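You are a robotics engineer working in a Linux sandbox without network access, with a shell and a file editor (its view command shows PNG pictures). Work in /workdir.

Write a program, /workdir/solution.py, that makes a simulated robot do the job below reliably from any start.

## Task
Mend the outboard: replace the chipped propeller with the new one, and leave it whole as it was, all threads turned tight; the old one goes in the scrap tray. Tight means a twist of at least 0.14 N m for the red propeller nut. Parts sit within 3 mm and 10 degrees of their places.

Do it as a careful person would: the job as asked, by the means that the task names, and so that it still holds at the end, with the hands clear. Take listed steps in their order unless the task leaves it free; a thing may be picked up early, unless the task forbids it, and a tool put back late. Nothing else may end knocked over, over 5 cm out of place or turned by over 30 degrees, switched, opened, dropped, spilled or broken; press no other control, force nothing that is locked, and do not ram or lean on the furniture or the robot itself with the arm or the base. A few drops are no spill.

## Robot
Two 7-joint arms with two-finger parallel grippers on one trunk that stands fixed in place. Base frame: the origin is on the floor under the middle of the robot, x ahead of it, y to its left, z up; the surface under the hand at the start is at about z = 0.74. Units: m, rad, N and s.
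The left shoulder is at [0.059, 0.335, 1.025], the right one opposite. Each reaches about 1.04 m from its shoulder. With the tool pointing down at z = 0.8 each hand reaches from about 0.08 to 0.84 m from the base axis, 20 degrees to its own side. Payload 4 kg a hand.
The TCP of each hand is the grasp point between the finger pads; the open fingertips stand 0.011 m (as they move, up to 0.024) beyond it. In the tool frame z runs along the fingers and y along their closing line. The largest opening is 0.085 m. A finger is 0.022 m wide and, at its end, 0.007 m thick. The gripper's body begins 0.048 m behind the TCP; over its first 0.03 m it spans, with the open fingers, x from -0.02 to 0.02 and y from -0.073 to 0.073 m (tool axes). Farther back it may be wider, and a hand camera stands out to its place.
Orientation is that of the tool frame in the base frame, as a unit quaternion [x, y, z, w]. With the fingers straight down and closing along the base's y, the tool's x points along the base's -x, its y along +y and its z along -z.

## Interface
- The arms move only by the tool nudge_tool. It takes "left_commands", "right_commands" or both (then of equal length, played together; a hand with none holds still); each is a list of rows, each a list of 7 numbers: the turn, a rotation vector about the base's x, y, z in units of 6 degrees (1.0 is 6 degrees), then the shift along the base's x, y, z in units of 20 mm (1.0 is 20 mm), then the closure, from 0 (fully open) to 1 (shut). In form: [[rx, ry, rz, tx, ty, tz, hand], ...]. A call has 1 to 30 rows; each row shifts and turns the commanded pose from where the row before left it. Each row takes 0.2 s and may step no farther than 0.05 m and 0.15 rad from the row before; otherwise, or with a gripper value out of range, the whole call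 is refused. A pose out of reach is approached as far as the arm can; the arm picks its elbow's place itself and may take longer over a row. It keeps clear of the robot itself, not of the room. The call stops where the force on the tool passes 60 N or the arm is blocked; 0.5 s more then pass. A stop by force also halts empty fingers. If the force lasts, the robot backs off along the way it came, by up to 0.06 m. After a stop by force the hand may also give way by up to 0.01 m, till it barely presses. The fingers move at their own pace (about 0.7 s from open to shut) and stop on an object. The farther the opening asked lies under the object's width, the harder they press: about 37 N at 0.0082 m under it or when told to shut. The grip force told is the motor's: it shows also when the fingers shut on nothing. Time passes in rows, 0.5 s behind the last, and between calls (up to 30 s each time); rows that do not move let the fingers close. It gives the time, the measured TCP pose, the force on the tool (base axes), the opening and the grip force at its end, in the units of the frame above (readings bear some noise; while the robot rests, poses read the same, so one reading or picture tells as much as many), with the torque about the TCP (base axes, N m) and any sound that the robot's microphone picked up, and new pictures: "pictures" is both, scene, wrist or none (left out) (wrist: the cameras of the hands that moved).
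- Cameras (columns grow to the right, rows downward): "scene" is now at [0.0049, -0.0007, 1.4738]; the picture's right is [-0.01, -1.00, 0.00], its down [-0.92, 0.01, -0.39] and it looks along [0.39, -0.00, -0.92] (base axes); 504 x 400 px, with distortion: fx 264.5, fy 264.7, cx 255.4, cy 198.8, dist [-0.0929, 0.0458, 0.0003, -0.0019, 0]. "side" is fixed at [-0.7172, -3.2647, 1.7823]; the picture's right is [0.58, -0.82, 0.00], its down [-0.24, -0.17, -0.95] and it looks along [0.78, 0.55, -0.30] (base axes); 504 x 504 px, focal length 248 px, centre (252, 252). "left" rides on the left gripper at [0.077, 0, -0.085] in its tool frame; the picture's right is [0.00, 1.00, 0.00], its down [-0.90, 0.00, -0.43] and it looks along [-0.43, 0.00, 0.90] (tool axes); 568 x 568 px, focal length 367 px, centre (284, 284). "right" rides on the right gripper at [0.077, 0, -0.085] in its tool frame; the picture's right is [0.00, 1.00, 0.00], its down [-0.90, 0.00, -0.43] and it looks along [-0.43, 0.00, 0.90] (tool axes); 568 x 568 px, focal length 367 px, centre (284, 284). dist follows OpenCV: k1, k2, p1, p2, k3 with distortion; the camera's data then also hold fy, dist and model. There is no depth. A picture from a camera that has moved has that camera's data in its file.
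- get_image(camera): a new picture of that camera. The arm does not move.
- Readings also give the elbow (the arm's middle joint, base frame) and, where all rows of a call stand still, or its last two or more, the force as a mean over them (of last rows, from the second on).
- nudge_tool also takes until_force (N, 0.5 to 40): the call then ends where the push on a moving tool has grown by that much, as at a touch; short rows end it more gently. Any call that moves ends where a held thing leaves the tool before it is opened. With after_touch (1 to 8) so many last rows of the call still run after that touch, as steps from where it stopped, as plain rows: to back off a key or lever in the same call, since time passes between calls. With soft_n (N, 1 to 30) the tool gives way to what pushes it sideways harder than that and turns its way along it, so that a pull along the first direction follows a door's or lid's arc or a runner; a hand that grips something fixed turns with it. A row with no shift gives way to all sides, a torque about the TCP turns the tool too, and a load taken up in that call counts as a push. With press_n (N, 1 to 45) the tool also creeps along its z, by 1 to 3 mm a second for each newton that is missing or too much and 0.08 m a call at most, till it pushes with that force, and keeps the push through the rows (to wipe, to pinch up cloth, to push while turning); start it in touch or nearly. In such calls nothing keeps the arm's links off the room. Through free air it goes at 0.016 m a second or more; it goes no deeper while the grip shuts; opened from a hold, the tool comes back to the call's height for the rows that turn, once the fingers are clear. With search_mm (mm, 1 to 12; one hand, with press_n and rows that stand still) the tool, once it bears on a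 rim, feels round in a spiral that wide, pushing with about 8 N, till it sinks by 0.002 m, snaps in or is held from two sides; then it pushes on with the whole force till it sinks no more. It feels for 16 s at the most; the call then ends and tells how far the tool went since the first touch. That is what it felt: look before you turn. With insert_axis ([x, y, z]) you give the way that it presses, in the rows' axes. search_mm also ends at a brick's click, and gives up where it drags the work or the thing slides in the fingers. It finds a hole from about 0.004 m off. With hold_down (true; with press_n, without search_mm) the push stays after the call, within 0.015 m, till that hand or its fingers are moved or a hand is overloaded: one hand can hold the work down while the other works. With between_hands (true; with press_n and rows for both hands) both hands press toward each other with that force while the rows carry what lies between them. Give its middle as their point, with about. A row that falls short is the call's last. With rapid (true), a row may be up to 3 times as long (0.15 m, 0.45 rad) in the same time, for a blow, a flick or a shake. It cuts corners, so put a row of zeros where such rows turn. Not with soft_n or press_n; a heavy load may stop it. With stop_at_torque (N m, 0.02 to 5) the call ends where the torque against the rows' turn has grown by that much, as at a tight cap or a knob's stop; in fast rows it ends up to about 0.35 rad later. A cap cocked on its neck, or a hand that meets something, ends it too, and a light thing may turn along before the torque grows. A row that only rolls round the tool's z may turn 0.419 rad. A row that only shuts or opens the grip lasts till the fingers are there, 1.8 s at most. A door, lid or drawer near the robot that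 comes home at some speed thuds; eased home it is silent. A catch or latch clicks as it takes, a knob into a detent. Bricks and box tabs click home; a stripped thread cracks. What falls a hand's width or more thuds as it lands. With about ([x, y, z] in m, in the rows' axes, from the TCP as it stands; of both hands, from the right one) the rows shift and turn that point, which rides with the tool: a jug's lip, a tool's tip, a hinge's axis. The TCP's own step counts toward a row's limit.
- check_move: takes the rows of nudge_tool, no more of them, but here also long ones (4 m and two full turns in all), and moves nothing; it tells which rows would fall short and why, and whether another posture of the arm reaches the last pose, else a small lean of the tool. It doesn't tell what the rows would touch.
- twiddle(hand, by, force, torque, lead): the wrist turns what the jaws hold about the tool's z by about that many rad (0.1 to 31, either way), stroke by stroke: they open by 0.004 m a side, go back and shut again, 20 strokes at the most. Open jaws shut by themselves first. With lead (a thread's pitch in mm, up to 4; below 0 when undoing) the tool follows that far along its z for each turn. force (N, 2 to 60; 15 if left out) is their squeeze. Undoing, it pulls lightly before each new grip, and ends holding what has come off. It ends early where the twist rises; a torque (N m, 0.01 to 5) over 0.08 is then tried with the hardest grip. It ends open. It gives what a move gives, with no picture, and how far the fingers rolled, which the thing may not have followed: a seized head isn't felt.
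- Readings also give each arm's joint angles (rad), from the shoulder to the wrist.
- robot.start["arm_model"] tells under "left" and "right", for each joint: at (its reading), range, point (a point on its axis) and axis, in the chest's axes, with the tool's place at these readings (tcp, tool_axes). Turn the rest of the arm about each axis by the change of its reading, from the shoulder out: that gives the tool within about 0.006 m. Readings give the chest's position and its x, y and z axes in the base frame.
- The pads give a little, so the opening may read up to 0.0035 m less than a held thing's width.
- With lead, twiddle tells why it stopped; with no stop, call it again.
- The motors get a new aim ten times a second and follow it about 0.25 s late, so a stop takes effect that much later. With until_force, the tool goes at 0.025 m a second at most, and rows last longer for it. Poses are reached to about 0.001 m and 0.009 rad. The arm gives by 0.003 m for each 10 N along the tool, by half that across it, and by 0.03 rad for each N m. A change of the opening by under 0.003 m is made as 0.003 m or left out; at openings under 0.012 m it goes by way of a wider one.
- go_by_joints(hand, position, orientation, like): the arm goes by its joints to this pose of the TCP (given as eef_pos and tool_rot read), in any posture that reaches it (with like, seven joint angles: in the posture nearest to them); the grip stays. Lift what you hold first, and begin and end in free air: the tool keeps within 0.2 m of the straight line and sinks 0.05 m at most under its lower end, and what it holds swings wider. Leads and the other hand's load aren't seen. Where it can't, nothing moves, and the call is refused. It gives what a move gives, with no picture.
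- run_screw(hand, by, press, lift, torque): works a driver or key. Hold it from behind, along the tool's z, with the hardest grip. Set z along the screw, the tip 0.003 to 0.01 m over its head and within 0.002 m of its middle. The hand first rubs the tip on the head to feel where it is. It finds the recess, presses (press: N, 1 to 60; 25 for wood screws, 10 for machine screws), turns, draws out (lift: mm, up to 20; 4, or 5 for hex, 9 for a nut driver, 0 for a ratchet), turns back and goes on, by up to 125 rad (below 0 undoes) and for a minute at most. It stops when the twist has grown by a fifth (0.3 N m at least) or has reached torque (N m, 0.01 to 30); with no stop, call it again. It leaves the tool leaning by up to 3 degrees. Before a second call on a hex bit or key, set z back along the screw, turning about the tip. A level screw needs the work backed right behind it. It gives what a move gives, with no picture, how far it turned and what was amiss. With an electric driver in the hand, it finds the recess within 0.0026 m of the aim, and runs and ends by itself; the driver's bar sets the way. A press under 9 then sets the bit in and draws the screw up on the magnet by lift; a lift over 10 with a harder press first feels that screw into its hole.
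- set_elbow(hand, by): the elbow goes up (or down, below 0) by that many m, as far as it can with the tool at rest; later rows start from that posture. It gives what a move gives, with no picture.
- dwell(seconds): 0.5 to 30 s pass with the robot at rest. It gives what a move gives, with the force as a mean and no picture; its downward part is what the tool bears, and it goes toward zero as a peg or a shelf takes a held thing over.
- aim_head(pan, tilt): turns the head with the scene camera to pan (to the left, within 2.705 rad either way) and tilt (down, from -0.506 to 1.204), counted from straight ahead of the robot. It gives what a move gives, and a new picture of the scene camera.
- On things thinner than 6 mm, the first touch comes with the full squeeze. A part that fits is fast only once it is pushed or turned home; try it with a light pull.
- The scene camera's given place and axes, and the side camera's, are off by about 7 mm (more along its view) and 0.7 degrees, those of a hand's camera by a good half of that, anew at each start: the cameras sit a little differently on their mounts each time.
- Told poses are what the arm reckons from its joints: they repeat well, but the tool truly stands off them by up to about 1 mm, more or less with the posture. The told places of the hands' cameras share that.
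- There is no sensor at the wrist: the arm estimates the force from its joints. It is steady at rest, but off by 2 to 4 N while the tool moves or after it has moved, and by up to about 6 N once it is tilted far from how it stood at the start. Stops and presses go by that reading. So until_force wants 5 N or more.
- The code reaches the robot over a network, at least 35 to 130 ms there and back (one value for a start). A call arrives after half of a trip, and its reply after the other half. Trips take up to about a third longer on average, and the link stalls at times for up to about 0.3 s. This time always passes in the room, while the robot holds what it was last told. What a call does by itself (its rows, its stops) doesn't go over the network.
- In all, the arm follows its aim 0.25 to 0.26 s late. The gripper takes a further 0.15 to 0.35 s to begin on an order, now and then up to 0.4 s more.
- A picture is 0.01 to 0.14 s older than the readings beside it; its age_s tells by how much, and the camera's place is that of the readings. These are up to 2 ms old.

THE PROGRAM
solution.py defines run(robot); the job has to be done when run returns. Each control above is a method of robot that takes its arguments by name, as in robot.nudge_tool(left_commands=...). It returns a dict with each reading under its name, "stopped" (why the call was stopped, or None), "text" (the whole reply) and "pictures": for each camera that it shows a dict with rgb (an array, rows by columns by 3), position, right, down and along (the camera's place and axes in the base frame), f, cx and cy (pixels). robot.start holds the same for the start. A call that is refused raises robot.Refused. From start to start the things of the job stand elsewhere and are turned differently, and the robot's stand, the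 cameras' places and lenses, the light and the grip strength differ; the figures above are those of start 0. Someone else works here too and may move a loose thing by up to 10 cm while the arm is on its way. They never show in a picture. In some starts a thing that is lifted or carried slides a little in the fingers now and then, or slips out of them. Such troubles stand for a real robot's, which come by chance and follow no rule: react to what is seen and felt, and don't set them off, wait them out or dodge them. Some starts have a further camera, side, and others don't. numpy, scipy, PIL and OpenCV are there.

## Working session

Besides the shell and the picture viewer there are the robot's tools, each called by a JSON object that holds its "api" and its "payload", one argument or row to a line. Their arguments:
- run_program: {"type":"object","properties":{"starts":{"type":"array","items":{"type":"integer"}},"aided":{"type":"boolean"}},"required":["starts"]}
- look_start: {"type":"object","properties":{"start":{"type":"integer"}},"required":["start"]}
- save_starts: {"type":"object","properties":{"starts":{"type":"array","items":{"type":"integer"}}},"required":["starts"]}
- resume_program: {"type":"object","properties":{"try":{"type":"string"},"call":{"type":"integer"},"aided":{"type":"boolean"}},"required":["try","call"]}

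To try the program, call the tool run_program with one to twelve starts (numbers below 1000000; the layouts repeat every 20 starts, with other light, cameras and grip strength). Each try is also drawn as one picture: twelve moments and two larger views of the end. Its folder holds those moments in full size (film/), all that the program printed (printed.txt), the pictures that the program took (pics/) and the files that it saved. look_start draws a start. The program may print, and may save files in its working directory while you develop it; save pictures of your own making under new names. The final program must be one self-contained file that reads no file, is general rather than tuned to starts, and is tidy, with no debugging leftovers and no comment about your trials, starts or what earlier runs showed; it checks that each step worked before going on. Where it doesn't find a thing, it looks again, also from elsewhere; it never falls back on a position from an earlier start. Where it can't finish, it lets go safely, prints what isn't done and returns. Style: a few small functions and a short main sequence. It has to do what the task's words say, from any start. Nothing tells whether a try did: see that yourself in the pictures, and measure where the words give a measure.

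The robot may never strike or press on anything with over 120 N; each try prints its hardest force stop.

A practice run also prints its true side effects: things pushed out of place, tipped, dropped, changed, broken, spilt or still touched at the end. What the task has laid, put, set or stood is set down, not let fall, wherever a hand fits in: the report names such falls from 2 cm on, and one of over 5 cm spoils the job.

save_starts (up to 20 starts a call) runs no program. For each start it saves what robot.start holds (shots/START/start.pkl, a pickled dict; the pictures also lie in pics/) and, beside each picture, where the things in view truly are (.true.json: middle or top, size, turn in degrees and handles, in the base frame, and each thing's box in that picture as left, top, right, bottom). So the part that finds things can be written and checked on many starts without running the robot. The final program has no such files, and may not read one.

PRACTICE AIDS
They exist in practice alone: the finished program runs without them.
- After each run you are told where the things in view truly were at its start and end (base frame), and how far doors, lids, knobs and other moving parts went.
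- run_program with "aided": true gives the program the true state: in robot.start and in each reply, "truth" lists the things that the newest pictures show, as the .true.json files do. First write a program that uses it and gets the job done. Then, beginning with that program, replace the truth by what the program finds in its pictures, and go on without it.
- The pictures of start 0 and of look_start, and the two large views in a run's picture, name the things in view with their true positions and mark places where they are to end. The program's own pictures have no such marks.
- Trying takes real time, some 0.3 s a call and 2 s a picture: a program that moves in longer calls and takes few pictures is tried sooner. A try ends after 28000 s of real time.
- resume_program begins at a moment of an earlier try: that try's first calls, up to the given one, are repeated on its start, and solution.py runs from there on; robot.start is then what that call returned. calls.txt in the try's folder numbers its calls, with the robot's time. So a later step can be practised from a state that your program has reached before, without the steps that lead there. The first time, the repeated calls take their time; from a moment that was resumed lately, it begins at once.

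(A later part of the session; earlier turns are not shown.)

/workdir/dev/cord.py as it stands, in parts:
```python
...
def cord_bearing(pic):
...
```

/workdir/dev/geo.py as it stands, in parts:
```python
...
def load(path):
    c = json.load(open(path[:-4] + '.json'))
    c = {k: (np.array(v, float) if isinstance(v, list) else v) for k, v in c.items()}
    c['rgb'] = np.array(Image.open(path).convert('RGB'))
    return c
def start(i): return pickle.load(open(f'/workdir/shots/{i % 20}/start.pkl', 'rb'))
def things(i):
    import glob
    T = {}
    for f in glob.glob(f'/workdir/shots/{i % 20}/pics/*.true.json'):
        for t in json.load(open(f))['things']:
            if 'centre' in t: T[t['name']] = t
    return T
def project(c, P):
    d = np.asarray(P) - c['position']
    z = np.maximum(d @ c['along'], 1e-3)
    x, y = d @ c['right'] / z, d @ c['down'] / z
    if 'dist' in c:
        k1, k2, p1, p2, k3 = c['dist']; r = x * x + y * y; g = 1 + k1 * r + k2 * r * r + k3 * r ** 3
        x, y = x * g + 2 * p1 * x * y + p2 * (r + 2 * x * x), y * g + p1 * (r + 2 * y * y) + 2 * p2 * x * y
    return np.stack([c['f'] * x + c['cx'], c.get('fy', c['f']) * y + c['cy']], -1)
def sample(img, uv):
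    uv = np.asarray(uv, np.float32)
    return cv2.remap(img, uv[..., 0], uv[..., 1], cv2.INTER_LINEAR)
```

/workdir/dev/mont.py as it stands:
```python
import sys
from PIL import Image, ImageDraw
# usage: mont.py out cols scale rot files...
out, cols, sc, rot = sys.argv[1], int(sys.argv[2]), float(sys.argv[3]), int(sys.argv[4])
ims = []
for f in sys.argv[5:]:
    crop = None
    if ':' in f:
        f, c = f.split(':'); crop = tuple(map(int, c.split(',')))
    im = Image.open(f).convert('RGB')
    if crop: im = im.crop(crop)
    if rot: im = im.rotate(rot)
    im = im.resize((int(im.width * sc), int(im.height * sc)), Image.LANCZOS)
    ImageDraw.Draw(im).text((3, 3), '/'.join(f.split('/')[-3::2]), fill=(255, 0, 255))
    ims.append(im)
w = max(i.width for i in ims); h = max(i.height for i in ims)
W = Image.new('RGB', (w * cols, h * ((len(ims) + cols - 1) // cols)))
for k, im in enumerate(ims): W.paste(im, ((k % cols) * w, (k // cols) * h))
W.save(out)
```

View /workdir/m0.png

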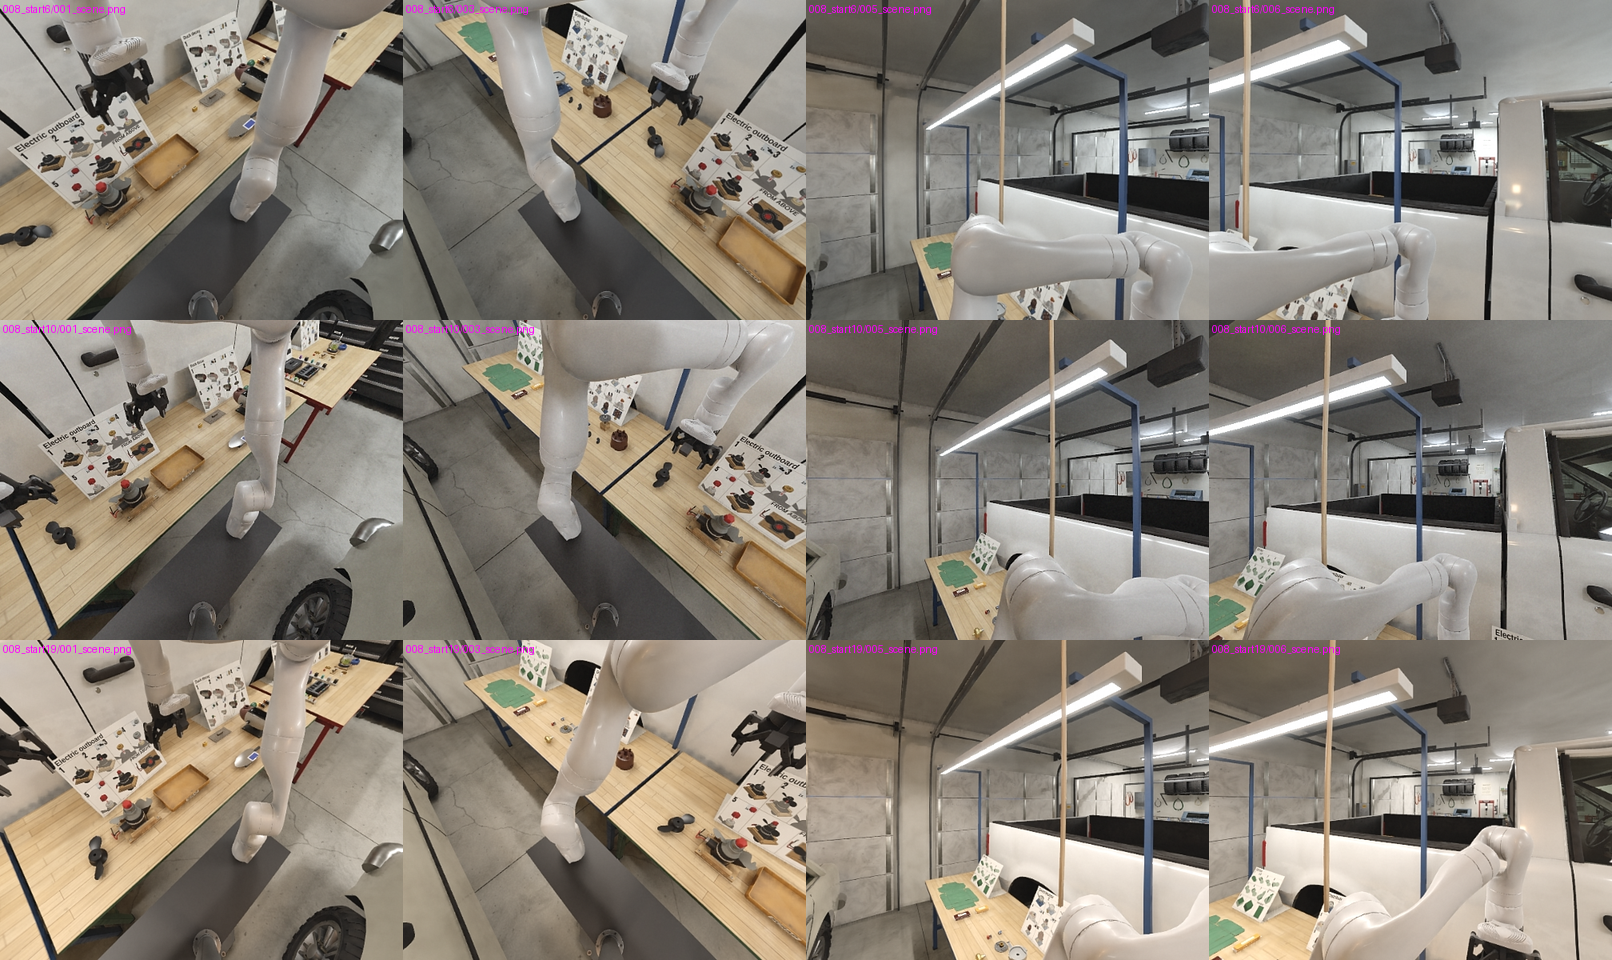

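```bash
cd /workdir/dev; cat > headcal.py <<'EOF'
from geo import *
from cord import cord_bearing
from scipy.optimize import least_squares
def corrected(pic, fix):
    axes = np.array([pic['right'], pic['down'], pic['along']]).T
    right, down, along = (axes @ Rot.from_rotvec(fix[3:]).as_matrix()).T
    return dict(pic, position=pic['position'] + axes @ fix[:3], right=right, down=down, along=along)
def on_plane(pic, uv, z):
    K = np.array([[pic['f'], 0, pic['cx']], [0, pic.get('fy', pic['f']), pic['cy']], [0, 0, 1]])
    x, y = cv2.undistortPoints(np.array([[uv]], float), K, np.array(pic.get('dist', [0.0] * 5), float))[0, 0]
    ray = x * pic['right'] + y * pic['down'] + pic['along']
    return pic['position'] + ray * (z - pic['position'][2]) / ray[2]
def red_blobs(pic, z):
    r, g, b = cv2.GaussianBlur(pic['rgb'].astype(np.float32), (0, 0), 0.7).transpose(2, 0, 1)
    mask = ((r > 1.7 * g + 4) & (g - b < 0.25 * (r - b))).astype(np.uint8)
    out = []
    for c in cv2.findContours(cv2.morphologyEx(mask, cv2.MORPH_OPEN, np.ones((3, 3))), cv2.RETR_EXTERNAL, cv2.CHAIN_APPROX_NONE)[0]:
        m = cv2.moments(cv2.convexHull(c))
        if m['m00'] > 20:
            uv = np.array([m['m10'], m['m01']]) / m['m00']
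            p = on_plane(pic, uv, z)
            d = p - pic['position']; cos = d @ pic['along'] / np.linalg.norm(d)
            size = (2 * np.sqrt(m['m00'] / np.pi) + 1) / pic['f'] * np.linalg.norm(d) * cos ** 1.5
            out.append((p, uv, size))
    return out
if __name__ == '__main__':
    for i in range(20):
        o = np.array(things(i)['red propeller nut']['centre'])
        B = red_blobs(start(i)['pictures']['scene'], 0.893)
        print(i, [((p - o)[:2].round(3).tolist(), round(float(s) * 1000)) for p, uv, s in B if abs(p[1]) < 0.45 and s > 0.02])
    for i in [0, 1, 3, 6, 10, 16, 17, 19]:
        o = np.array(things(i)['red propeller nut']['centre'])
        pics = [load(f'/workdir/runs/008_start{i}/pics/00{k}_scene.png') for k in range(7)]
        uvs = [min(red_blobs(p, 0.893), key=lambda b: np.linalg.norm(b[0] - o))[1] for p in pics[:4]]
        def res(v):
            return np.r_[np.concatenate([project(corrected(p, v[:6]), [v[6], v[7], 0.893]) - uv for p, uv in zip(pics, uvs)]) / 0.4, v[:6] / [.005, .005, .01, .01, .01, .01]]
        s = least_squares(res, np.r_[np.zeros(6), o[:2] + 0.01], x_scale=0.01)
        A = []; y = []
        for p in pics[4:]:
            p = corrected(p, s.x[:6]); r = cord_bearing(p)
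            if r is None: continue
            n = np.array([-np.sin(r[0]), np.cos(r[0])]); A.append(n); y.append(n @ p['position'][:2])
        x = np.linalg.lstsq(np.array(A), np.array(y), rcond=None)[0]
        print(i, (s.x[:6] * 1000).round(1), 'nut', ((s.x[6:] - o[:2]) * 1000).round(1), 'res', np.abs(s.fun[:8] * 0.4).max().round(2), 'cord', len(A), (x - o[:2]).round(3))
EOF
python3 headcal.py
```

```text
0 [([0.009, -0.019], 32)]
1 [([-0.01, -0.003], 31)]
2 [([0.009, -0.001], 32), ([0.097, 0.217], 20)]
3 [([0.013, -0.004], 31)]
4 [([0.01, -0.004], 33)]
5 [([-0.001, 0.004], 33), ([0.141, 0.057], 21)]
6 [([0.006, 0.003], 31)]
7 [([-0.008, 0.024], 33), ([0.089, 0.119], 21)]
8 [([-0.008, 0.007], 30)]
9 [([-0.009, 0.0], 30)]
10 [([-0.011, 0.014], 30)]
11 [([0.004, 0.007], 31)]
12 [([-0.002, 0.002], 32), ([0.138, 0.191], 21)]
13 [([-0.004, -0.001], 30)]
14 [([-0.013, -0.004], 30)]
15 [([-0.015, 0.006], 32)]
16 [([0.018, -0.001], 35), ([0.077, 0.028], 24)]
17 [([-0.003, -0.0], 30)]
18 [([-0.009, -0.009], 34), ([0.083, 0.062], 21)]
19 [([-0.018, -0.006], 31)]
0 [ -6.5   1.3   8.2  -5.6 -15.3   0. ] nut [-0.8 -0.3] res 0.21 cord 2 [-0.251  0.391]
1 [  0.9  -1.3  -0.4   7.1  -0.9 -14.4] nut [-2.  -0.1] res 0.17 cord 2 [-0.246  0.404]
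3 [-1.1  3.8 -6.4 -6.1 -0.5  1.3] nut [ 2.5 -2.2] res 0.2 cord 2 [-0.261  0.377]
6 [  0.4   1.1 -16.9  -6.1   2.2  -3.7] nut [-0.9 -0.2] res 0.09 cord 3 [-0.252  0.387]
10 [  2.8  -2.7 -10.1   4.    7.5   2.8] nut [-4.4  2.6] res 0.25 cord 2 [-0.246  0.4  ]
16 [ 0.4  3.7 14.6 -9.5 -6.   0.5] nut [-0.1  1.4] res 0.26 cord 3 [-0.258  0.385]
17 [ 1.8  0.5 -8.2 -1.1 -1.8 -8.3] nut [-3.7 -0.6] res 0.18 cord 3 [-0.244  0.404]
19 [-1.7 -2.5 -2.4  6.6 -8.5 -2.1] nut [-5.3 -1. ] res 0.15 cord 2 [-0.245  0.394]
```

```bash
cd /workdir/dev; cat > duck.py <<'EOF'
from geo import *
from scipy.optimize import least_squares
import time
DOWN = Rot.from_quat([0, 1, 0, 0])
def upright(yaw): return Rot.from_euler('z', yaw) * DOWN
CORD_END = 1.41
WRIST = np.array([0, 0, 0.31])

def skeleton(start, q):
    model = start['arm_model']['left']
    turn, shift = np.tile(np.eye(3), (len(q), 1, 1)), np.array(start['chest position'])
    points, axes = [], []
    for angle, at, point, axis in zip(q.T, model['at'], model['point'], model['axis']):
        points.append(turn @ point + shift)
        axes.append(turn @ axis)
        turn = turn @ Rot.from_rotvec(np.outer(angle - at, axis)).as_matrix()
        shift = points[-1] - turn @ point
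    return points, axes, turn @ model['tcp'] + shift, turn @ np.transpose(model['tool_axes'])

def gap(points, axes, cord):
    elbow, wrist = points[3], points[5]
    balls = np.array([elbow + t * (wrist - elbow) + side * 0.035 * (1 - t) * axes[3] for t in np.linspace(0, 1, 9) for side in (-1, 1)])
    return np.hypot(np.linalg.norm(balls[..., :2] - cord, axis=-1), np.clip(CORD_END - balls[..., 2], 0, None)).min(0) - 0.05

def posture(start, tcp, yaw, elbow, near):
    def miss(q):
        points, _, t, r = skeleton(start, q[None])
        return np.r_[t[0] - tcp, 0.3 * (r[0] - upright(yaw).as_matrix()).ravel(), 0.05 * (points[3][0] - elbow), 0.001 * (q - near)]
    return least_squares(miss, np.clip(near, -2.99, 2.99), bounds=(-3, 3)).x

def plan(st, cord, shaft):
    q0 = np.array(st['left_joint angles'])
    goal = posture(st, np.array([0.40, shaft[1] + 0.36, 0.98]), 0.8, np.array([0.25, 0.65, 1.2]), np.array([-0.9, 1.0, -1.3, 1.6, 1.0, 1.5, 2.0]))
    rng = np.random.default_rng(0)
    best, spread = np.linspace(q0, goal, 4), 0.6
    t = np.linspace(0, 1, 16, endpoint=False)[:, None]
    for _ in range(14):
        knots = best + spread * rng.normal(size=(200, 4, 7)) * np.outer([0, 1, 1, 0], [1, .6, 1, .6, 0, 0, 0])
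        knots[0] = best
        legs = np.diff(knots, axis=1)
        path = knots[:, :-1, None] + t * legs[:, :, None]
        points, axes, _, _ = skeleton(st, path.reshape(-1, 7))
        tcp = points[5] - WRIST
        out = np.abs(tcp - np.clip(tcp, [0.3, st['left_eef_pos'][1] - 0.02, 0.97], [shaft[0] + 0.13, 0.6, 1.2])).sum(1)
        risk = 1 + 10 * np.exp(-gap(points, axes, cord) / 0.015) + 500 * out
        cost = (risk.reshape(200, 3, -1).sum(2) * np.linalg.norm(legs, axis=2)).sum(1)
        best, spread = knots[np.argmin(cost)], spread * 0.8
    out = [q0]
    vias = np.concatenate([np.linspace(a, b, 3)[1:] for a, b in zip(best, best[1:])])
    points = skeleton(st, vias)[0]
    for k, q in enumerate(vias):
        out.append(posture(st, points[5][k] - WRIST, 0.8 * (k + 1) / len(vias), points[3][k], np.r_[q[:4], out[-1][4:]]))
    return out

if __name__ == '__main__':
    rng = np.random.default_rng(1)
    for i in range(20):
        st = start(i); o = np.array(things(i)['red propeller nut']['centre']); cord = o[:2] + [-0.251, 0.392]
        t0 = time.time(); K = np.array(plan(st, cord + rng.normal() * np.array([0.006, 0.011]), o))
        t = np.linspace(0, 1, 40)[:, None]
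        path = np.concatenate([a * (1 - t) + b * t for a, b in zip(K, K[1:])])
        p, a, tcp, r = skeleton(st, path); g = gap(p, a, cord)
        tilt = np.degrees(np.arccos(-r[:, 2, 2]))
        print(i, 'gap0 %.3f min %.3f later %.3f' % (g[0], g.min(), g[40:].min()), 'tcp', tcp.min(0).round(2), tcp.max(0).round(2), 'tilt %.0f' % tilt.max(), 'Emin', p[3].min(0)[:2].round(2), 'len %.1f' % np.linalg.norm(np.diff(K, axis=0), axis=1).sum(), np.abs(K).max(0)[[2,3,5,6]].round(1), '%.1fs' % (time.time() - t0))
EOF
python3 duck.py
```

```text
0 gap0 0.003 min 0.003 later 0.079 tcp [0.4  0.14 0.97] [0.53 0.31 1.09] tilt nan Emin [0.24 0.38] len 1.9 [1.9 1.9 1.7 2.3] 0.5s
1 gap0 0.054 min 0.054 later 0.059 tcp [0.35 0.28 0.97] [0.55 0.45 1.18] tilt nan Emin [0.06 0.29] len 5.2 [2.1 1.8 1.9 3. ] 0.5s
2 gap0 0.060 min 0.022 later 0.022 tcp [0.39 0.22 0.97] [0.6  0.41 1.16] tilt nan Emin [0.09 0.32] len 3.7 [2.  1.9 1.9 2.8] 0.5s
3 gap0 0.079 min 0.067 later 0.067 tcp [0.32 0.19 0.97] [0.41 0.36 1.16] tilt nan Emin [0.1  0.35] len 3.2 [2.  2.  1.8 2.7] 0.5s
4 gap0 0.089 min 0.022 later 0.022 tcp [0.3  0.29 0.97] [0.4  0.46 1.17] tilt nan Emin [-0.    0.31] len 6.0 [2.  2.2 1.9 2.9] 0.5s
5 gap0 0.018 min 0.014 later 0.038 tcp [0.35 0.11 0.97] [0.55 0.36 1.16] tilt nan Emin [0.1  0.26] len 3.6 [2.  1.9 1.8 2.5] 0.5s
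6 gap0 -0.015 min -0.015 later -0.007 tcp [0.3  0.22 0.97] [0.4  0.37 1.11] tilt nan Emin [-0.01  0.19] len 5.5 [2.  2.2 1.8 3. ] 0.5s
7 gap0 0.014 min -0.009 later 0.011 tcp [0.35 0.13 0.97] [0.54 0.36 1.16] tilt nan Emin [0.09 0.29] len 3.6 [2.1 1.9 1.8 2.5] 0.4s
8 gap0 0.055 min 0.028 later 0.028 tcp [0.29 0.1  0.97] [0.4  0.31 1.18] tilt nan Emin [0.01 0.25] len 5.2 [1.9 2.1 1.7 2.7] 0.5s
9 gap0 0.034 min 0.009 later 0.016 tcp [0.4  0.17 0.97] [0.58 0.41 1.13] tilt nan Emin [0.14 0.33] len 3.2 [2.  1.9 1.8 2.6] 0.4s
10 gap0 -0.020 min -0.020 later 0.016 tcp [0.4  0.11 0.97] [0.59 0.41 1.17] tilt nan Emin [0.13 0.13] len 6.1 [1.9 1.9 1.8 2.8] 0.5s
11 gap0 0.042 min 0.021 later 0.035 tcp [0.4  0.16 0.97] [0.59 0.41 1.15] tilt nan Emin [0.15 0.33] len 3.0 [2.  1.9 1.8 2.7] 0.5s
12 gap0 0.021 min 0.017 later 0.042 tcp [0.35 0.11 0.97] [0.55 0.36 1.18] tilt nan Emin [0.1  0.24] len 3.8 [2.  1.9 1.8 2.5] 0.5s
13 gap0 0.015 min 0.015 later 0.036 tcp [0.37 0.04 0.97] [0.54 0.26 1.16] tilt nan Emin [0.1  0.14] len 4.6 [1.9 1.9 1.7 2.6] 0.5s
14 gap0 0.038 min 0.018 later 0.024 tcp [0.4  0.17 0.98] [0.58 0.41 1.1 ] tilt nan Emin [0.15 0.33] len 3.4 [2.  1.9 1.9 2.7] 0.5s
15 gap0 0.104 min 0.104 later 0.105 tcp [0.4  0.07 0.97] [0.55 0.31 1.12] tilt nan Emin [0.28 0.24] len 3.0 [1.9 1.9 1.8 2.6] 0.5s
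16 gap0 0.050 min 0.023 later 0.023 tcp [0.3  0.23 0.97] [0.4  0.41 1.13] tilt nan Emin [0.04 0.3 ] len 4.4 [2.  2.1 1.8 2.8] 0.5s
17 gap0 0.003 min -0.016 later 0.006 tcp [0.4  0.16 0.98] [0.6  0.42 1.15] tilt nan Emin [0.15 0.28] len 4.1 [2.  1.9 1.9 2.6] 0.5s
18 gap0 0.058 min 0.035 later 0.037 tcp [0.4  0.18 0.97] [0.59 0.4  1.13] tilt nan Emin [0.13 0.32] len 3.5 [2.  1.9 1.8 2.7] 0.5s
19 gap0 -0.005 min -0.005 later 0.065 tcp [0.4  0.02 0.97] [0.6  0.26 1.19] tilt nan Emin [0.21 0.21] len 3.5 [1.9 1.9 1.9 2.6] 0.5s/workdir/dev/duck.py:63: RuntimeWarning: invalid value encountered in arccos
  tilt = np.degrees(np.arccos(-r[:, 2, 2]))
```

```bash
cd /workdir/dev; sed -i 's/risk = 1 + 10 \* np.exp(-gap(points, axes, cord) \/ 0.015) + 500 \* out/risk = 1 + 200 * np.exp(-gap(points, axes, cord) \/ 0.02) + 2000 * (out + np.clip(0.15 - points[3][:, 1], 0, None))/; s/range(14)/range(24)/; s/spread \* 0.8$/spread * 0.88/; s/np.arccos(-r\[:, 2, 2\])/np.arccos(np.clip(-r[:, 2, 2],-1,1))/' duck.py; python3 duck.py
```

```text
0 gap0 0.003 min 0.003 later 0.084 tcp [0.4  0.14 0.97] [0.55 0.31 1.09] tilt 1 Emin [0.24 0.38] len 2.1 [1.9 1.9 1.8 2.3] 0.7s
1 gap0 0.054 min 0.050 later 0.050 tcp [0.35 0.27 0.97] [0.55 0.45 1.18] tilt 3 Emin [0.06 0.29] len 5.6 [2.1 1.8 1.9 3. ] 0.7s
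2 gap0 0.060 min 0.046 later 0.047 tcp [0.39 0.23 0.97] [0.59 0.51 1.16] tilt 9 Emin [0.09 0.27] len 5.6 [2.4 1.9 2.3 2.8] 0.7s
3 gap0 0.079 min 0.064 later 0.064 tcp [0.3  0.19 0.97] [0.41 0.36 1.16] tilt 4 Emin [0.03 0.31] len 3.8 [2.  2.1 1.8 2.7] 0.7s
4 gap0 0.089 min 0.037 later 0.037 tcp [0.3  0.28 0.97] [0.4  0.46 1.17] tilt 2 Emin [0.01 0.26] len 7.0 [2.1 2.1 1.9 3. ] 0.7s
5 gap0 0.018 min 0.015 later 0.043 tcp [0.35 0.11 0.98] [0.54 0.45 1.2 ] tilt 7 Emin [0.1  0.24] len 5.1 [2.5 1.9 2.4 2.5] 0.7s
6 gap0 -0.015 min -0.040 later 0.003 tcp [0.34 0.2  0.96] [0.56 0.45 1.18] tilt 4 Emin [0.11 0.34] len 4.2 [2.3 1.9 2.2 2.8] 0.7s
7 gap0 0.014 min -0.008 later 0.013 tcp [0.35 0.13 0.97] [0.54 0.46 1.16] tilt 5 Emin [0.09 0.27] len 4.6 [2.3 1.9 2.3 2.5] 0.7s
8 gap0 0.055 min 0.046 later 0.054 tcp [0.36 0.09 0.97] [0.65 0.51 1.18] tilt 9 Emin [0.12 0.15] len 7.5 [2.3 1.9 2.3 2.7] 0.7s
9 gap0 0.034 min 0.034 later 0.056 tcp [0.4  0.19 0.97] [0.6  0.54 1.18] tilt 9 Emin [0.14 0.25] len 6.6 [2.1 1.9 2.2 2.8] 0.7s
10 gap0 -0.020 min -0.020 later 0.013 tcp [0.4  0.11 0.97] [0.6  0.39 1.2 ] tilt 8 Emin [0.16 0.14] len 6.1 [1.9 1.9 2.2 2.8] 0.7s
11 gap0 0.042 min 0.031 later 0.044 tcp [0.4  0.16 0.97] [0.59 0.41 1.15] tilt 4 Emin [0.15 0.28] len 4.1 [2.  1.9 2.  2.7] 0.7s
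12 gap0 0.021 min 0.017 later 0.042 tcp [0.35 0.11 0.97] [0.55 0.39 1.18] tilt 7 Emin [0.1  0.24] len 4.8 [2.4 1.9 2.2 2.5] 0.7s
13 gap0 0.015 min 0.015 later 0.036 tcp [0.37 0.04 0.98] [0.54 0.26 1.2 ] tilt 7 Emin [0.1  0.15] len 5.4 [2.  1.9 2.2 2.6] 0.7s
14 gap0 0.038 min 0.021 later 0.031 tcp [0.37 0.17 0.98] [0.59 0.49 1.1 ] tilt 7 Emin [0.15 0.3 ] len 4.5 [2.4 1.9 2.4 2.7] 0.8s
15 gap0 0.104 min 0.104 later 0.132 tcp [0.4  0.05 0.98] [0.55 0.31 1.12] tilt 3 Emin [0.28 0.24] len 3.2 [1.9 1.9 1.8 2.6] 0.7s
16 gap0 0.050 min 0.023 later 0.023 tcp [0.29 0.22 0.96] [0.4  0.41 1.13] tilt 2 Emin [0.03 0.24] len 4.6 [2.  2.2 1.8 2.8] 0.7s
17 gap0 0.003 min -0.016 later 0.007 tcp [0.4  0.15 0.97] [0.6  0.42 1.15] tilt 4 Emin [0.15 0.28] len 3.9 [2.  1.9 2.  2.6] 0.7s
18 gap0 0.058 min 0.046 later 0.052 tcp [0.4  0.18 0.97] [0.6  0.43 1.13] tilt 6 Emin [0.13 0.26] len 4.7 [2.1 1.9 2.1 2.7] 0.7s
19 gap0 -0.005 min -0.005 later 0.052 tcp [0.37 0.02 0.98] [0.6  0.37 1.19] tilt 12 Emin [0.21 0.18] len 5.8 [2.7 1.9 2.7 2.6] 0.7s
```

```bash
cd /workdir/dev; python3 - <<'EOF'
s=open('duck.py').read()
a=s.index('def plan'); b=s.index("if __name__")
s=s[:a]+'''def plan(st, cord, shaft):
    q = np.array(st['left_joint angles'])
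    points = np.array(skeleton(st, q[None])[0])[:, 0]
    shoulder, elbow, wrist = points[[1, 3, 5]]
    upper, fore = np.linalg.norm(elbow - shoulder), np.linalg.norm(wrist - elbow)
    def circle(wrist):
        d = np.linalg.norm(wrist - shoulder); along = (wrist - shoulder) / d
        left = np.cross([0, 0, 1], along); left /= np.linalg.norm(left)
        a = (upper ** 2 - fore ** 2 + d ** 2) / (2 * d)
        return shoulder + a * along, np.sqrt(upper ** 2 - a ** 2) * np.array([np.cross(along, left), left])
    centre, (up, left) = circle(wrist)
    swing = np.arctan2((elbow - centre) @ left, (elbow - centre) @ up)
    away = -np.sign((cord - elbow[:2]) @ left[:2])
    ahead = shoulder + [0.61, -0.08, 0.345]
    keys = [np.r_[wrist, swing], np.r_[wrist[:2], min(wrist[2], 1.36), 0.8 * away], np.r_[ahead, 0.9 * away], np.r_[ahead, 1.0], np.r_[0.42, 0.40, 1.31, 1.1]]
    out = [q]
    vias = np.concatenate([np.linspace(a, b, n + 1)[1:] for a, b, n in zip(keys, keys[1:], (4, 2, 3, 1))])
    for k, via in enumerate(vias):
        centre, axes = circle(via[:3])
        out.append(posture(st, via[:3] - WRIST, 0.8 * (k + 1) / len(vias), centre + [np.cos(via[3]), np.sin(via[3])] @ axes, out[-1]))
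    return out

'''+s[b:]
s=s.replace("'Emin', p[3].min(0)[:2].round(2)","'Emin', p[3].min(0)[:2].round(2), 'Eend', p[3][-1].round(2)").replace("g[40:].min()","g[160:].min()").replace("np.abs(K).max(0)[[2,3,5,6]]","np.abs(K).max(0)[[0,2,5,6]]")
open('duck.py','w').write(s)
EOF
python3 duck.py
```

```text
0 gap0 0.003 min 0.003 later 0.061 tcp [0.42 0.14 1.  ] [0.67 0.4  1.09] tilt 2 Emin [0.18 0.37] Eend [0.18 0.61 1.32] len 3.9 [1.1 1.7 1.9 2.3] 0.1s
1 gap0 0.054 min 0.054 later 0.092 tcp [0.35 0.25 1.  ] [0.68 0.4  1.18] tilt 3 Emin [0.03 0.19] Eend [0.15 0.3  1.44] len 9.3 [3.  2.9 1.9 3. ] 0.2s
2 gap0 0.060 min 0.060 later 0.071 tcp [0.39 0.24 1.  ] [0.67 0.4  1.16] tilt 3 Emin [0.08 0.16] Eend [0.18 0.61 1.32] len 9.2 [1.5 1.7 1.9 3. ] 0.2s
3 gap0 0.079 min 0.048 later 0.048 tcp [0.41 0.21 1.  ] [0.67 0.4  1.16] tilt 3 Emin [0.1  0.15] Eend [0.18 0.61 1.32] len 9.2 [1.4 1.7 1.9 3. ] 0.2s
4 gap0 0.089 min 0.043 later 0.043 tcp [0.36 0.25 1.  ] [0.68 0.4  1.17] tilt 6 Emin [0.05 0.19] Eend [0.18 0.61 1.32] len 10.1 [1.3 1.7 1.9 3. ] 0.2s
5 gap0 0.018 min 0.018 later 0.128 tcp [0.35 0.12 1.  ] [0.67 0.4  1.16] tilt 3 Emin [0.04 0.1 ] Eend [0.18 0.61 1.32] len 9.2 [1.7 1.7 1.9 3. ] 0.2s
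6 gap0 -0.015 min -0.015 later 0.124 tcp [0.4  0.22 1.  ] [0.67 0.4  1.09] tilt 3 Emin [0.09 0.16] Eend [0.18 0.61 1.32] len 9.1 [1.4 1.7 1.9 3. ] 0.2s
7 gap0 0.014 min 0.014 later 0.129 tcp [0.34 0.15 1.  ] [0.67 0.4  1.16] tilt 3 Emin [0.03 0.11] Eend [0.18 0.61 1.32] len 9.9 [1.9 1.8 1.9 3. ] 0.2s
8 gap0 0.055 min 0.055 later 0.086 tcp [0.36 0.1  1.  ] [0.67 0.4  1.18] tilt 3 Emin [0.05 0.09] Eend [0.18 0.61 1.32] len 8.8 [1.7 1.7 1.9 3. ] 0.2s
9 gap0 0.034 min 0.034 later 0.071 tcp [0.42 0.19 1.  ] [0.67 0.4  1.13] tilt 3 Emin [0.11 0.14] Eend [0.18 0.61 1.32] len 9.2 [1.4 1.7 1.9 3. ] 0.2s
10 gap0 -0.020 min -0.020 later 0.096 tcp [0.42 0.13 1.  ] [0.67 0.4  1.06] tilt 3 Emin [0.13 0.1 ] Eend [0.18 0.61 1.32] len 7.6 [1.3 1.7 1.9 3. ] 0.2s
11 gap0 0.042 min 0.042 later 0.071 tcp [0.42 0.18 1.  ] [0.67 0.4  1.15] tilt 3 Emin [0.11 0.13] Eend [0.18 0.61 1.32] len 8.9 [1.4 1.7 1.9 3. ] 0.2s
12 gap0 0.021 min 0.021 later 0.128 tcp [0.35 0.13 1.  ] [0.67 0.4  1.18] tilt 3 Emin [0.04 0.1 ] Eend [0.18 0.61 1.32] len 9.2 [1.8 1.7 1.9 3. ] 0.2s
13 gap0 0.015 min 0.015 later 0.115 tcp [0.37 0.06 1.  ] [0.68 0.4  1.16] tilt 3 Emin [0.06 0.09] Eend [0.18 0.61 1.32] len 7.5 [1.6 1.7 1.9 2.9] 0.2s
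14 gap0 0.038 min 0.038 later 0.071 tcp [0.42 0.19 1.  ] [0.67 0.4  1.1 ] tilt 3 Emin [0.11 0.13] Eend [0.18 0.61 1.32] len 9.0 [1.4 1.7 1.9 3. ] 0.2s
15 gap0 0.104 min 0.093 later 0.164 tcp [0.42 0.07 1.  ] [0.67 0.4  1.12] tilt 3 Emin [0.18 0.1 ] Eend [0.18 0.61 1.32] len 7.3 [1.1 1.7 1.9 2.8] 0.2s
16 gap0 0.050 min 0.050 later 0.071 tcp [0.4  0.23 1.  ] [0.67 0.4  1.13] tilt 3 Emin [0.08 0.16] Eend [0.18 0.61 1.32] len 9.5 [1.5 1.7 1.9 3. ] 0.2s
17 gap0 0.003 min 0.003 later 0.105 tcp [0.42 0.17 1.  ] [0.67 0.4  1.15] tilt 3 Emin [0.11 0.12] Eend [0.18 0.61 1.32] len 8.9 [1.4 1.7 1.9 3. ] 0.2s
18 gap0 0.058 min 0.058 later 0.071 tcp [0.41 0.2  1.  ] [0.67 0.4  1.13] tilt 3 Emin [0.1  0.14] Eend [0.18 0.61 1.32] len 8.8 [1.4 1.7 1.9 3. ] 0.2s
19 gap0 -0.005 min -0.005 later 0.107 tcp [0.42 0.04 1.  ] [0.67 0.4  1.19] tilt 3 Emin [0.15 0.08] Eend [0.18 0.61 1.32] len 7.5 [1.3 1.7 1.9 2.9] 0.2s
```

```bash
cd /workdir; python3 dev/mont.py m0.png 3 3 180 runs/002_start0/pics/018_left.png:190,220,380,450 runs/006_start0/pics/049_right.png:190,280,380,450 runs/006_start0/pics/064_right.png:190,280,380,450 runs/002_start0/pics/023_left.png:190,180,380,380 runs/006_start0/pics/095_right.png:190,320,380,540 runs/004_start0/pics/007_right.png:190,280,380,460; ls runs/004_start0/pics | head -20 | tr '\n' ' '
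```

```text
000_left.json 000_left.png 000_right.json 000_right.png 000_scene.json 000_scene.png 000_side.json 000_side.png 002_right.json 002_right.png 004_right.json 004_right.png 007_right.json 007_right.png 010_right.json 010_right.png 013_right.json 013_right.png 016_right.json 016_right.png 
```

View /workdir/m0.png

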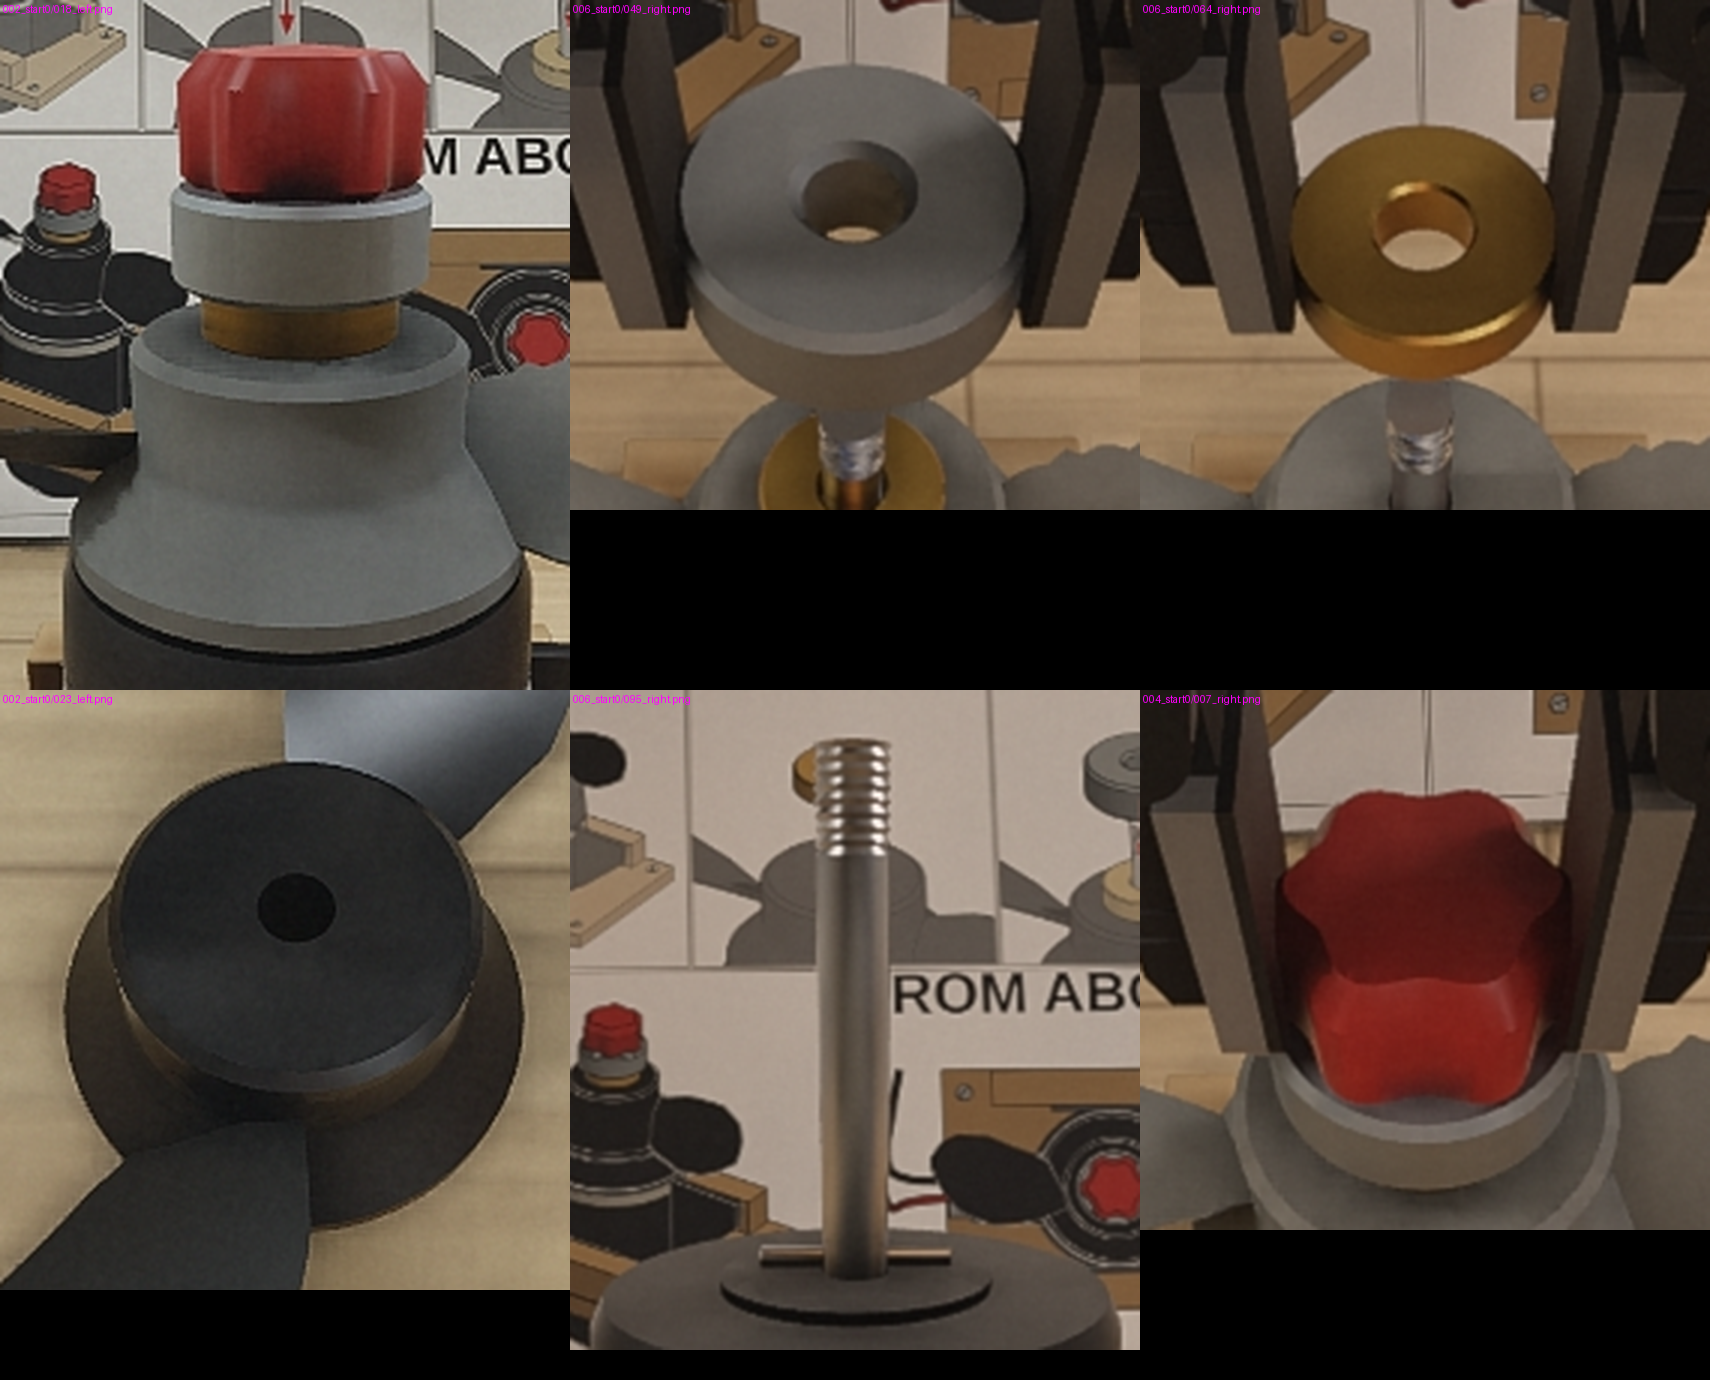

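```bash
cd /workdir/dev; cat > fit.py <<'EOF'
from geo import *
from headcal import corrected, on_plane
from collections import namedtuple

def ring(radius, z, near_only=False, lobes=0.0, n=48):
    """A rim as rows of point, tangent and whether only its side toward the camera shows."""
    a = np.linspace(0, 2 * np.pi, n, endpoint=False)
    r = radius + lobes * np.cos(6 * a)
    return loop(np.c_[r * np.cos(a), r * np.sin(a), np.full(n, z)], near_only)

def loop(points, near_only=False):
    tangent = np.roll(points, -1, 0) - np.roll(points, 1, 0)
    return np.c_[points, tangent / np.linalg.norm(tangent, axis=1)[:, None], np.full(len(points), near_only)]

Part = namedtuple('Part', 'name width height rims')
NUT = Part('nut', 0.0315, 0.019, np.vstack([ring(0.0146, 0.019, lobes=0.0011, n=72), ring(0.0162, 0.001, True, lobes=0.0013, n=72)]))
ANODE = Part('anode', 0.0372, 0.014, np.vstack([ring(0.0173, 0.014), ring(0.0186, 0.0127), ring(0.0186, 0.0013, True), ring(0.0067, 0.014, n=24)]))
WASHER = Part('washer', 0.0293, 0.008, np.vstack([ring(0.0138, 0.008), ring(0.0146, 0.0072), ring(0.0146, 0.0008, True), ring(0.0058, 0.008, n=24)]))
HUB = Part('hub', 0.0513, 0.034, np.vstack([ring(0.0242, 0.034), ring(0.0257, 0.0325), ring(0.036, 0.0, True), ring(0.0053, 0.034, n=24)]))

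def edges(pic, blur):
    light = cv2.GaussianBlur(np.log(pic['rgb'].astype(np.float32) + 25), (0, 0), blur)
    gy, gx = np.gradient(light * blur, axis=(0, 1))
    return np.dstack([(gx * gx).sum(2), (gx * gy).sum(2), (gy * gy).sum(2)])

def placed(rims, poses):
    turn = Rot.from_euler('ZYX', poses[:, 3:]).as_matrix().transpose(0, 2, 1)
    return rims[:, :3] @ turn + poses[:, None, :3], rims[:, 3:6] @ turn

def match(pic, tensor, rims, poses):
    points, tangents = placed(rims, poses)
    uv = project(pic, points)
    t = project(pic, points + 0.0005 * tangents) - uv
    tx, ty = np.moveaxis(t / (np.linalg.norm(t, axis=-1, keepdims=True) + 1e-9), -1, 0)
    xx, xy, yy = np.moveaxis(sample(tensor, uv), -1, 0)
    across = np.clip(xx * ty * ty - 2 * xy * tx * ty + yy * tx * tx, 0, None)
    strength = np.clip(np.sqrt(across) - np.sqrt(np.clip(xx + yy - across, 0, None)), 0, None)
    out, view = points - poses[:, None, :3], pic['position'] - points
    facing = (out * view)[..., :2].sum(-1) / (np.linalg.norm(out[..., :2], axis=-1) * np.linalg.norm(view[..., :2], axis=-1) + 1e-9)
    weight = np.where(rims[:, 6], np.clip(3 * facing - 1, 0, 1), 1)
    return (weight * strength / (strength + 0.08)).sum(1) / weight.sum(1)

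def refine(pic, rims, pose, spread):
    rng = np.random.default_rng(0)
    cov = np.diag(np.square(spread))
    for blur in (2.0, 1.3, 0.9):
        tensor = edges(pic, blur)
        for _ in range(6):
            poses = rng.multivariate_normal(pose, cov, 400)
            score = match(pic, tensor, rims, poses)
            best = poses[np.argsort(score)[-40:]]
            pose, cov = best.mean(0), 0.25 * cov + np.cov(best.T)
    return pose, score.max()

def draw(pic, rims, pose, half=85, k=4):
    uv = project(pic, placed(rims, np.array([pose]))[0][0]); c = uv.mean(0).astype(int)
    im = cv2.warpAffine(pic['rgb'], np.array([[k, 0, (half - c[0]) * k], [0, k, (half - c[1]) * k]], float), (2 * half * k, 2 * half * k), flags=cv2.INTER_CUBIC)
    im = (255 * (im / 255.) ** 0.7).astype(np.uint8)
    for p, r in zip(uv, rims): cv2.circle(im, tuple(np.round((p - c + half) * k).astype(int)), 1, (0, 255, 255) if r[6] else (0, 255, 0), -1)
    return im[::-1, ::-1]
def sheet(ims, cols, out='/workdir/m0.png'):
    ims = list(ims); ims += [ims[0] * 0] * (-len(ims) % cols)
    Image.fromarray(np.vstack([np.hstack(ims[k:k + cols]) for k in range(0, len(ims), cols)])).save(out)

if __name__ == '__main__':
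    import time
    R = '/workdir/runs/'
    T = [(NUT, '004_start0/pics/007_right', [0.423, -0.055, 0.884]), (NUT, '004_start0/pics/002_right', [0.423, -0.055, 0.884]), (ANODE, '006_start0/pics/049_right', [0.423, -0.055, 0.927]),
         (WASHER, '006_start0/pics/064_right', [0.423, -0.055, 0.925]), (HUB, '002_start0/pics/023_left', [0.459, 0.179, 0.74]), (ANODE, '006_start0/pics/056_right', [0.308, -0.256, 0.74])]
    ims = []
    for part, f, g in T:
        pic = load(R + f + '.png'); t0 = time.time()
        pose, s = refine(pic, part.rims, np.r_[g, 0, 0, 0], [0.003, 0.003, 0.003, 0.2 if part is NUT else 0, 0.03, 0.03])
        print(part.name, ((pose[:3] - g) * 1000).round(1), np.degrees(pose[3:]).round(1), round(s, 2), round(time.time() - t0, 2))
        ims.append(draw(pic, part.rims, pose, 75, 3))
    sheet(ims, 3)
EOF
python3 fit.py
```

```text
nut [ 4.5  1.5 -0.6] [-14.5   4.8   0.5] 0.55 0.33
nut [ 6.3  1.7 -7.5] [-29.    4.6  -1.9] 0.55 0.3
anode [-0.3  1.1  6.6] [-0.  -0.7 -0.7] 0.54 0.38
washer [0.2 1.1 7.6] [ 0.  -1.9  1.8] 0.61 0.41
hub [-3.  -0.9 -1.8] [ 0.   0.4 -0.1] 0.6 0.37
anode [-0.4  1.3  8.3] [-0.   0.1 -0.5] 0.54 0.41
```

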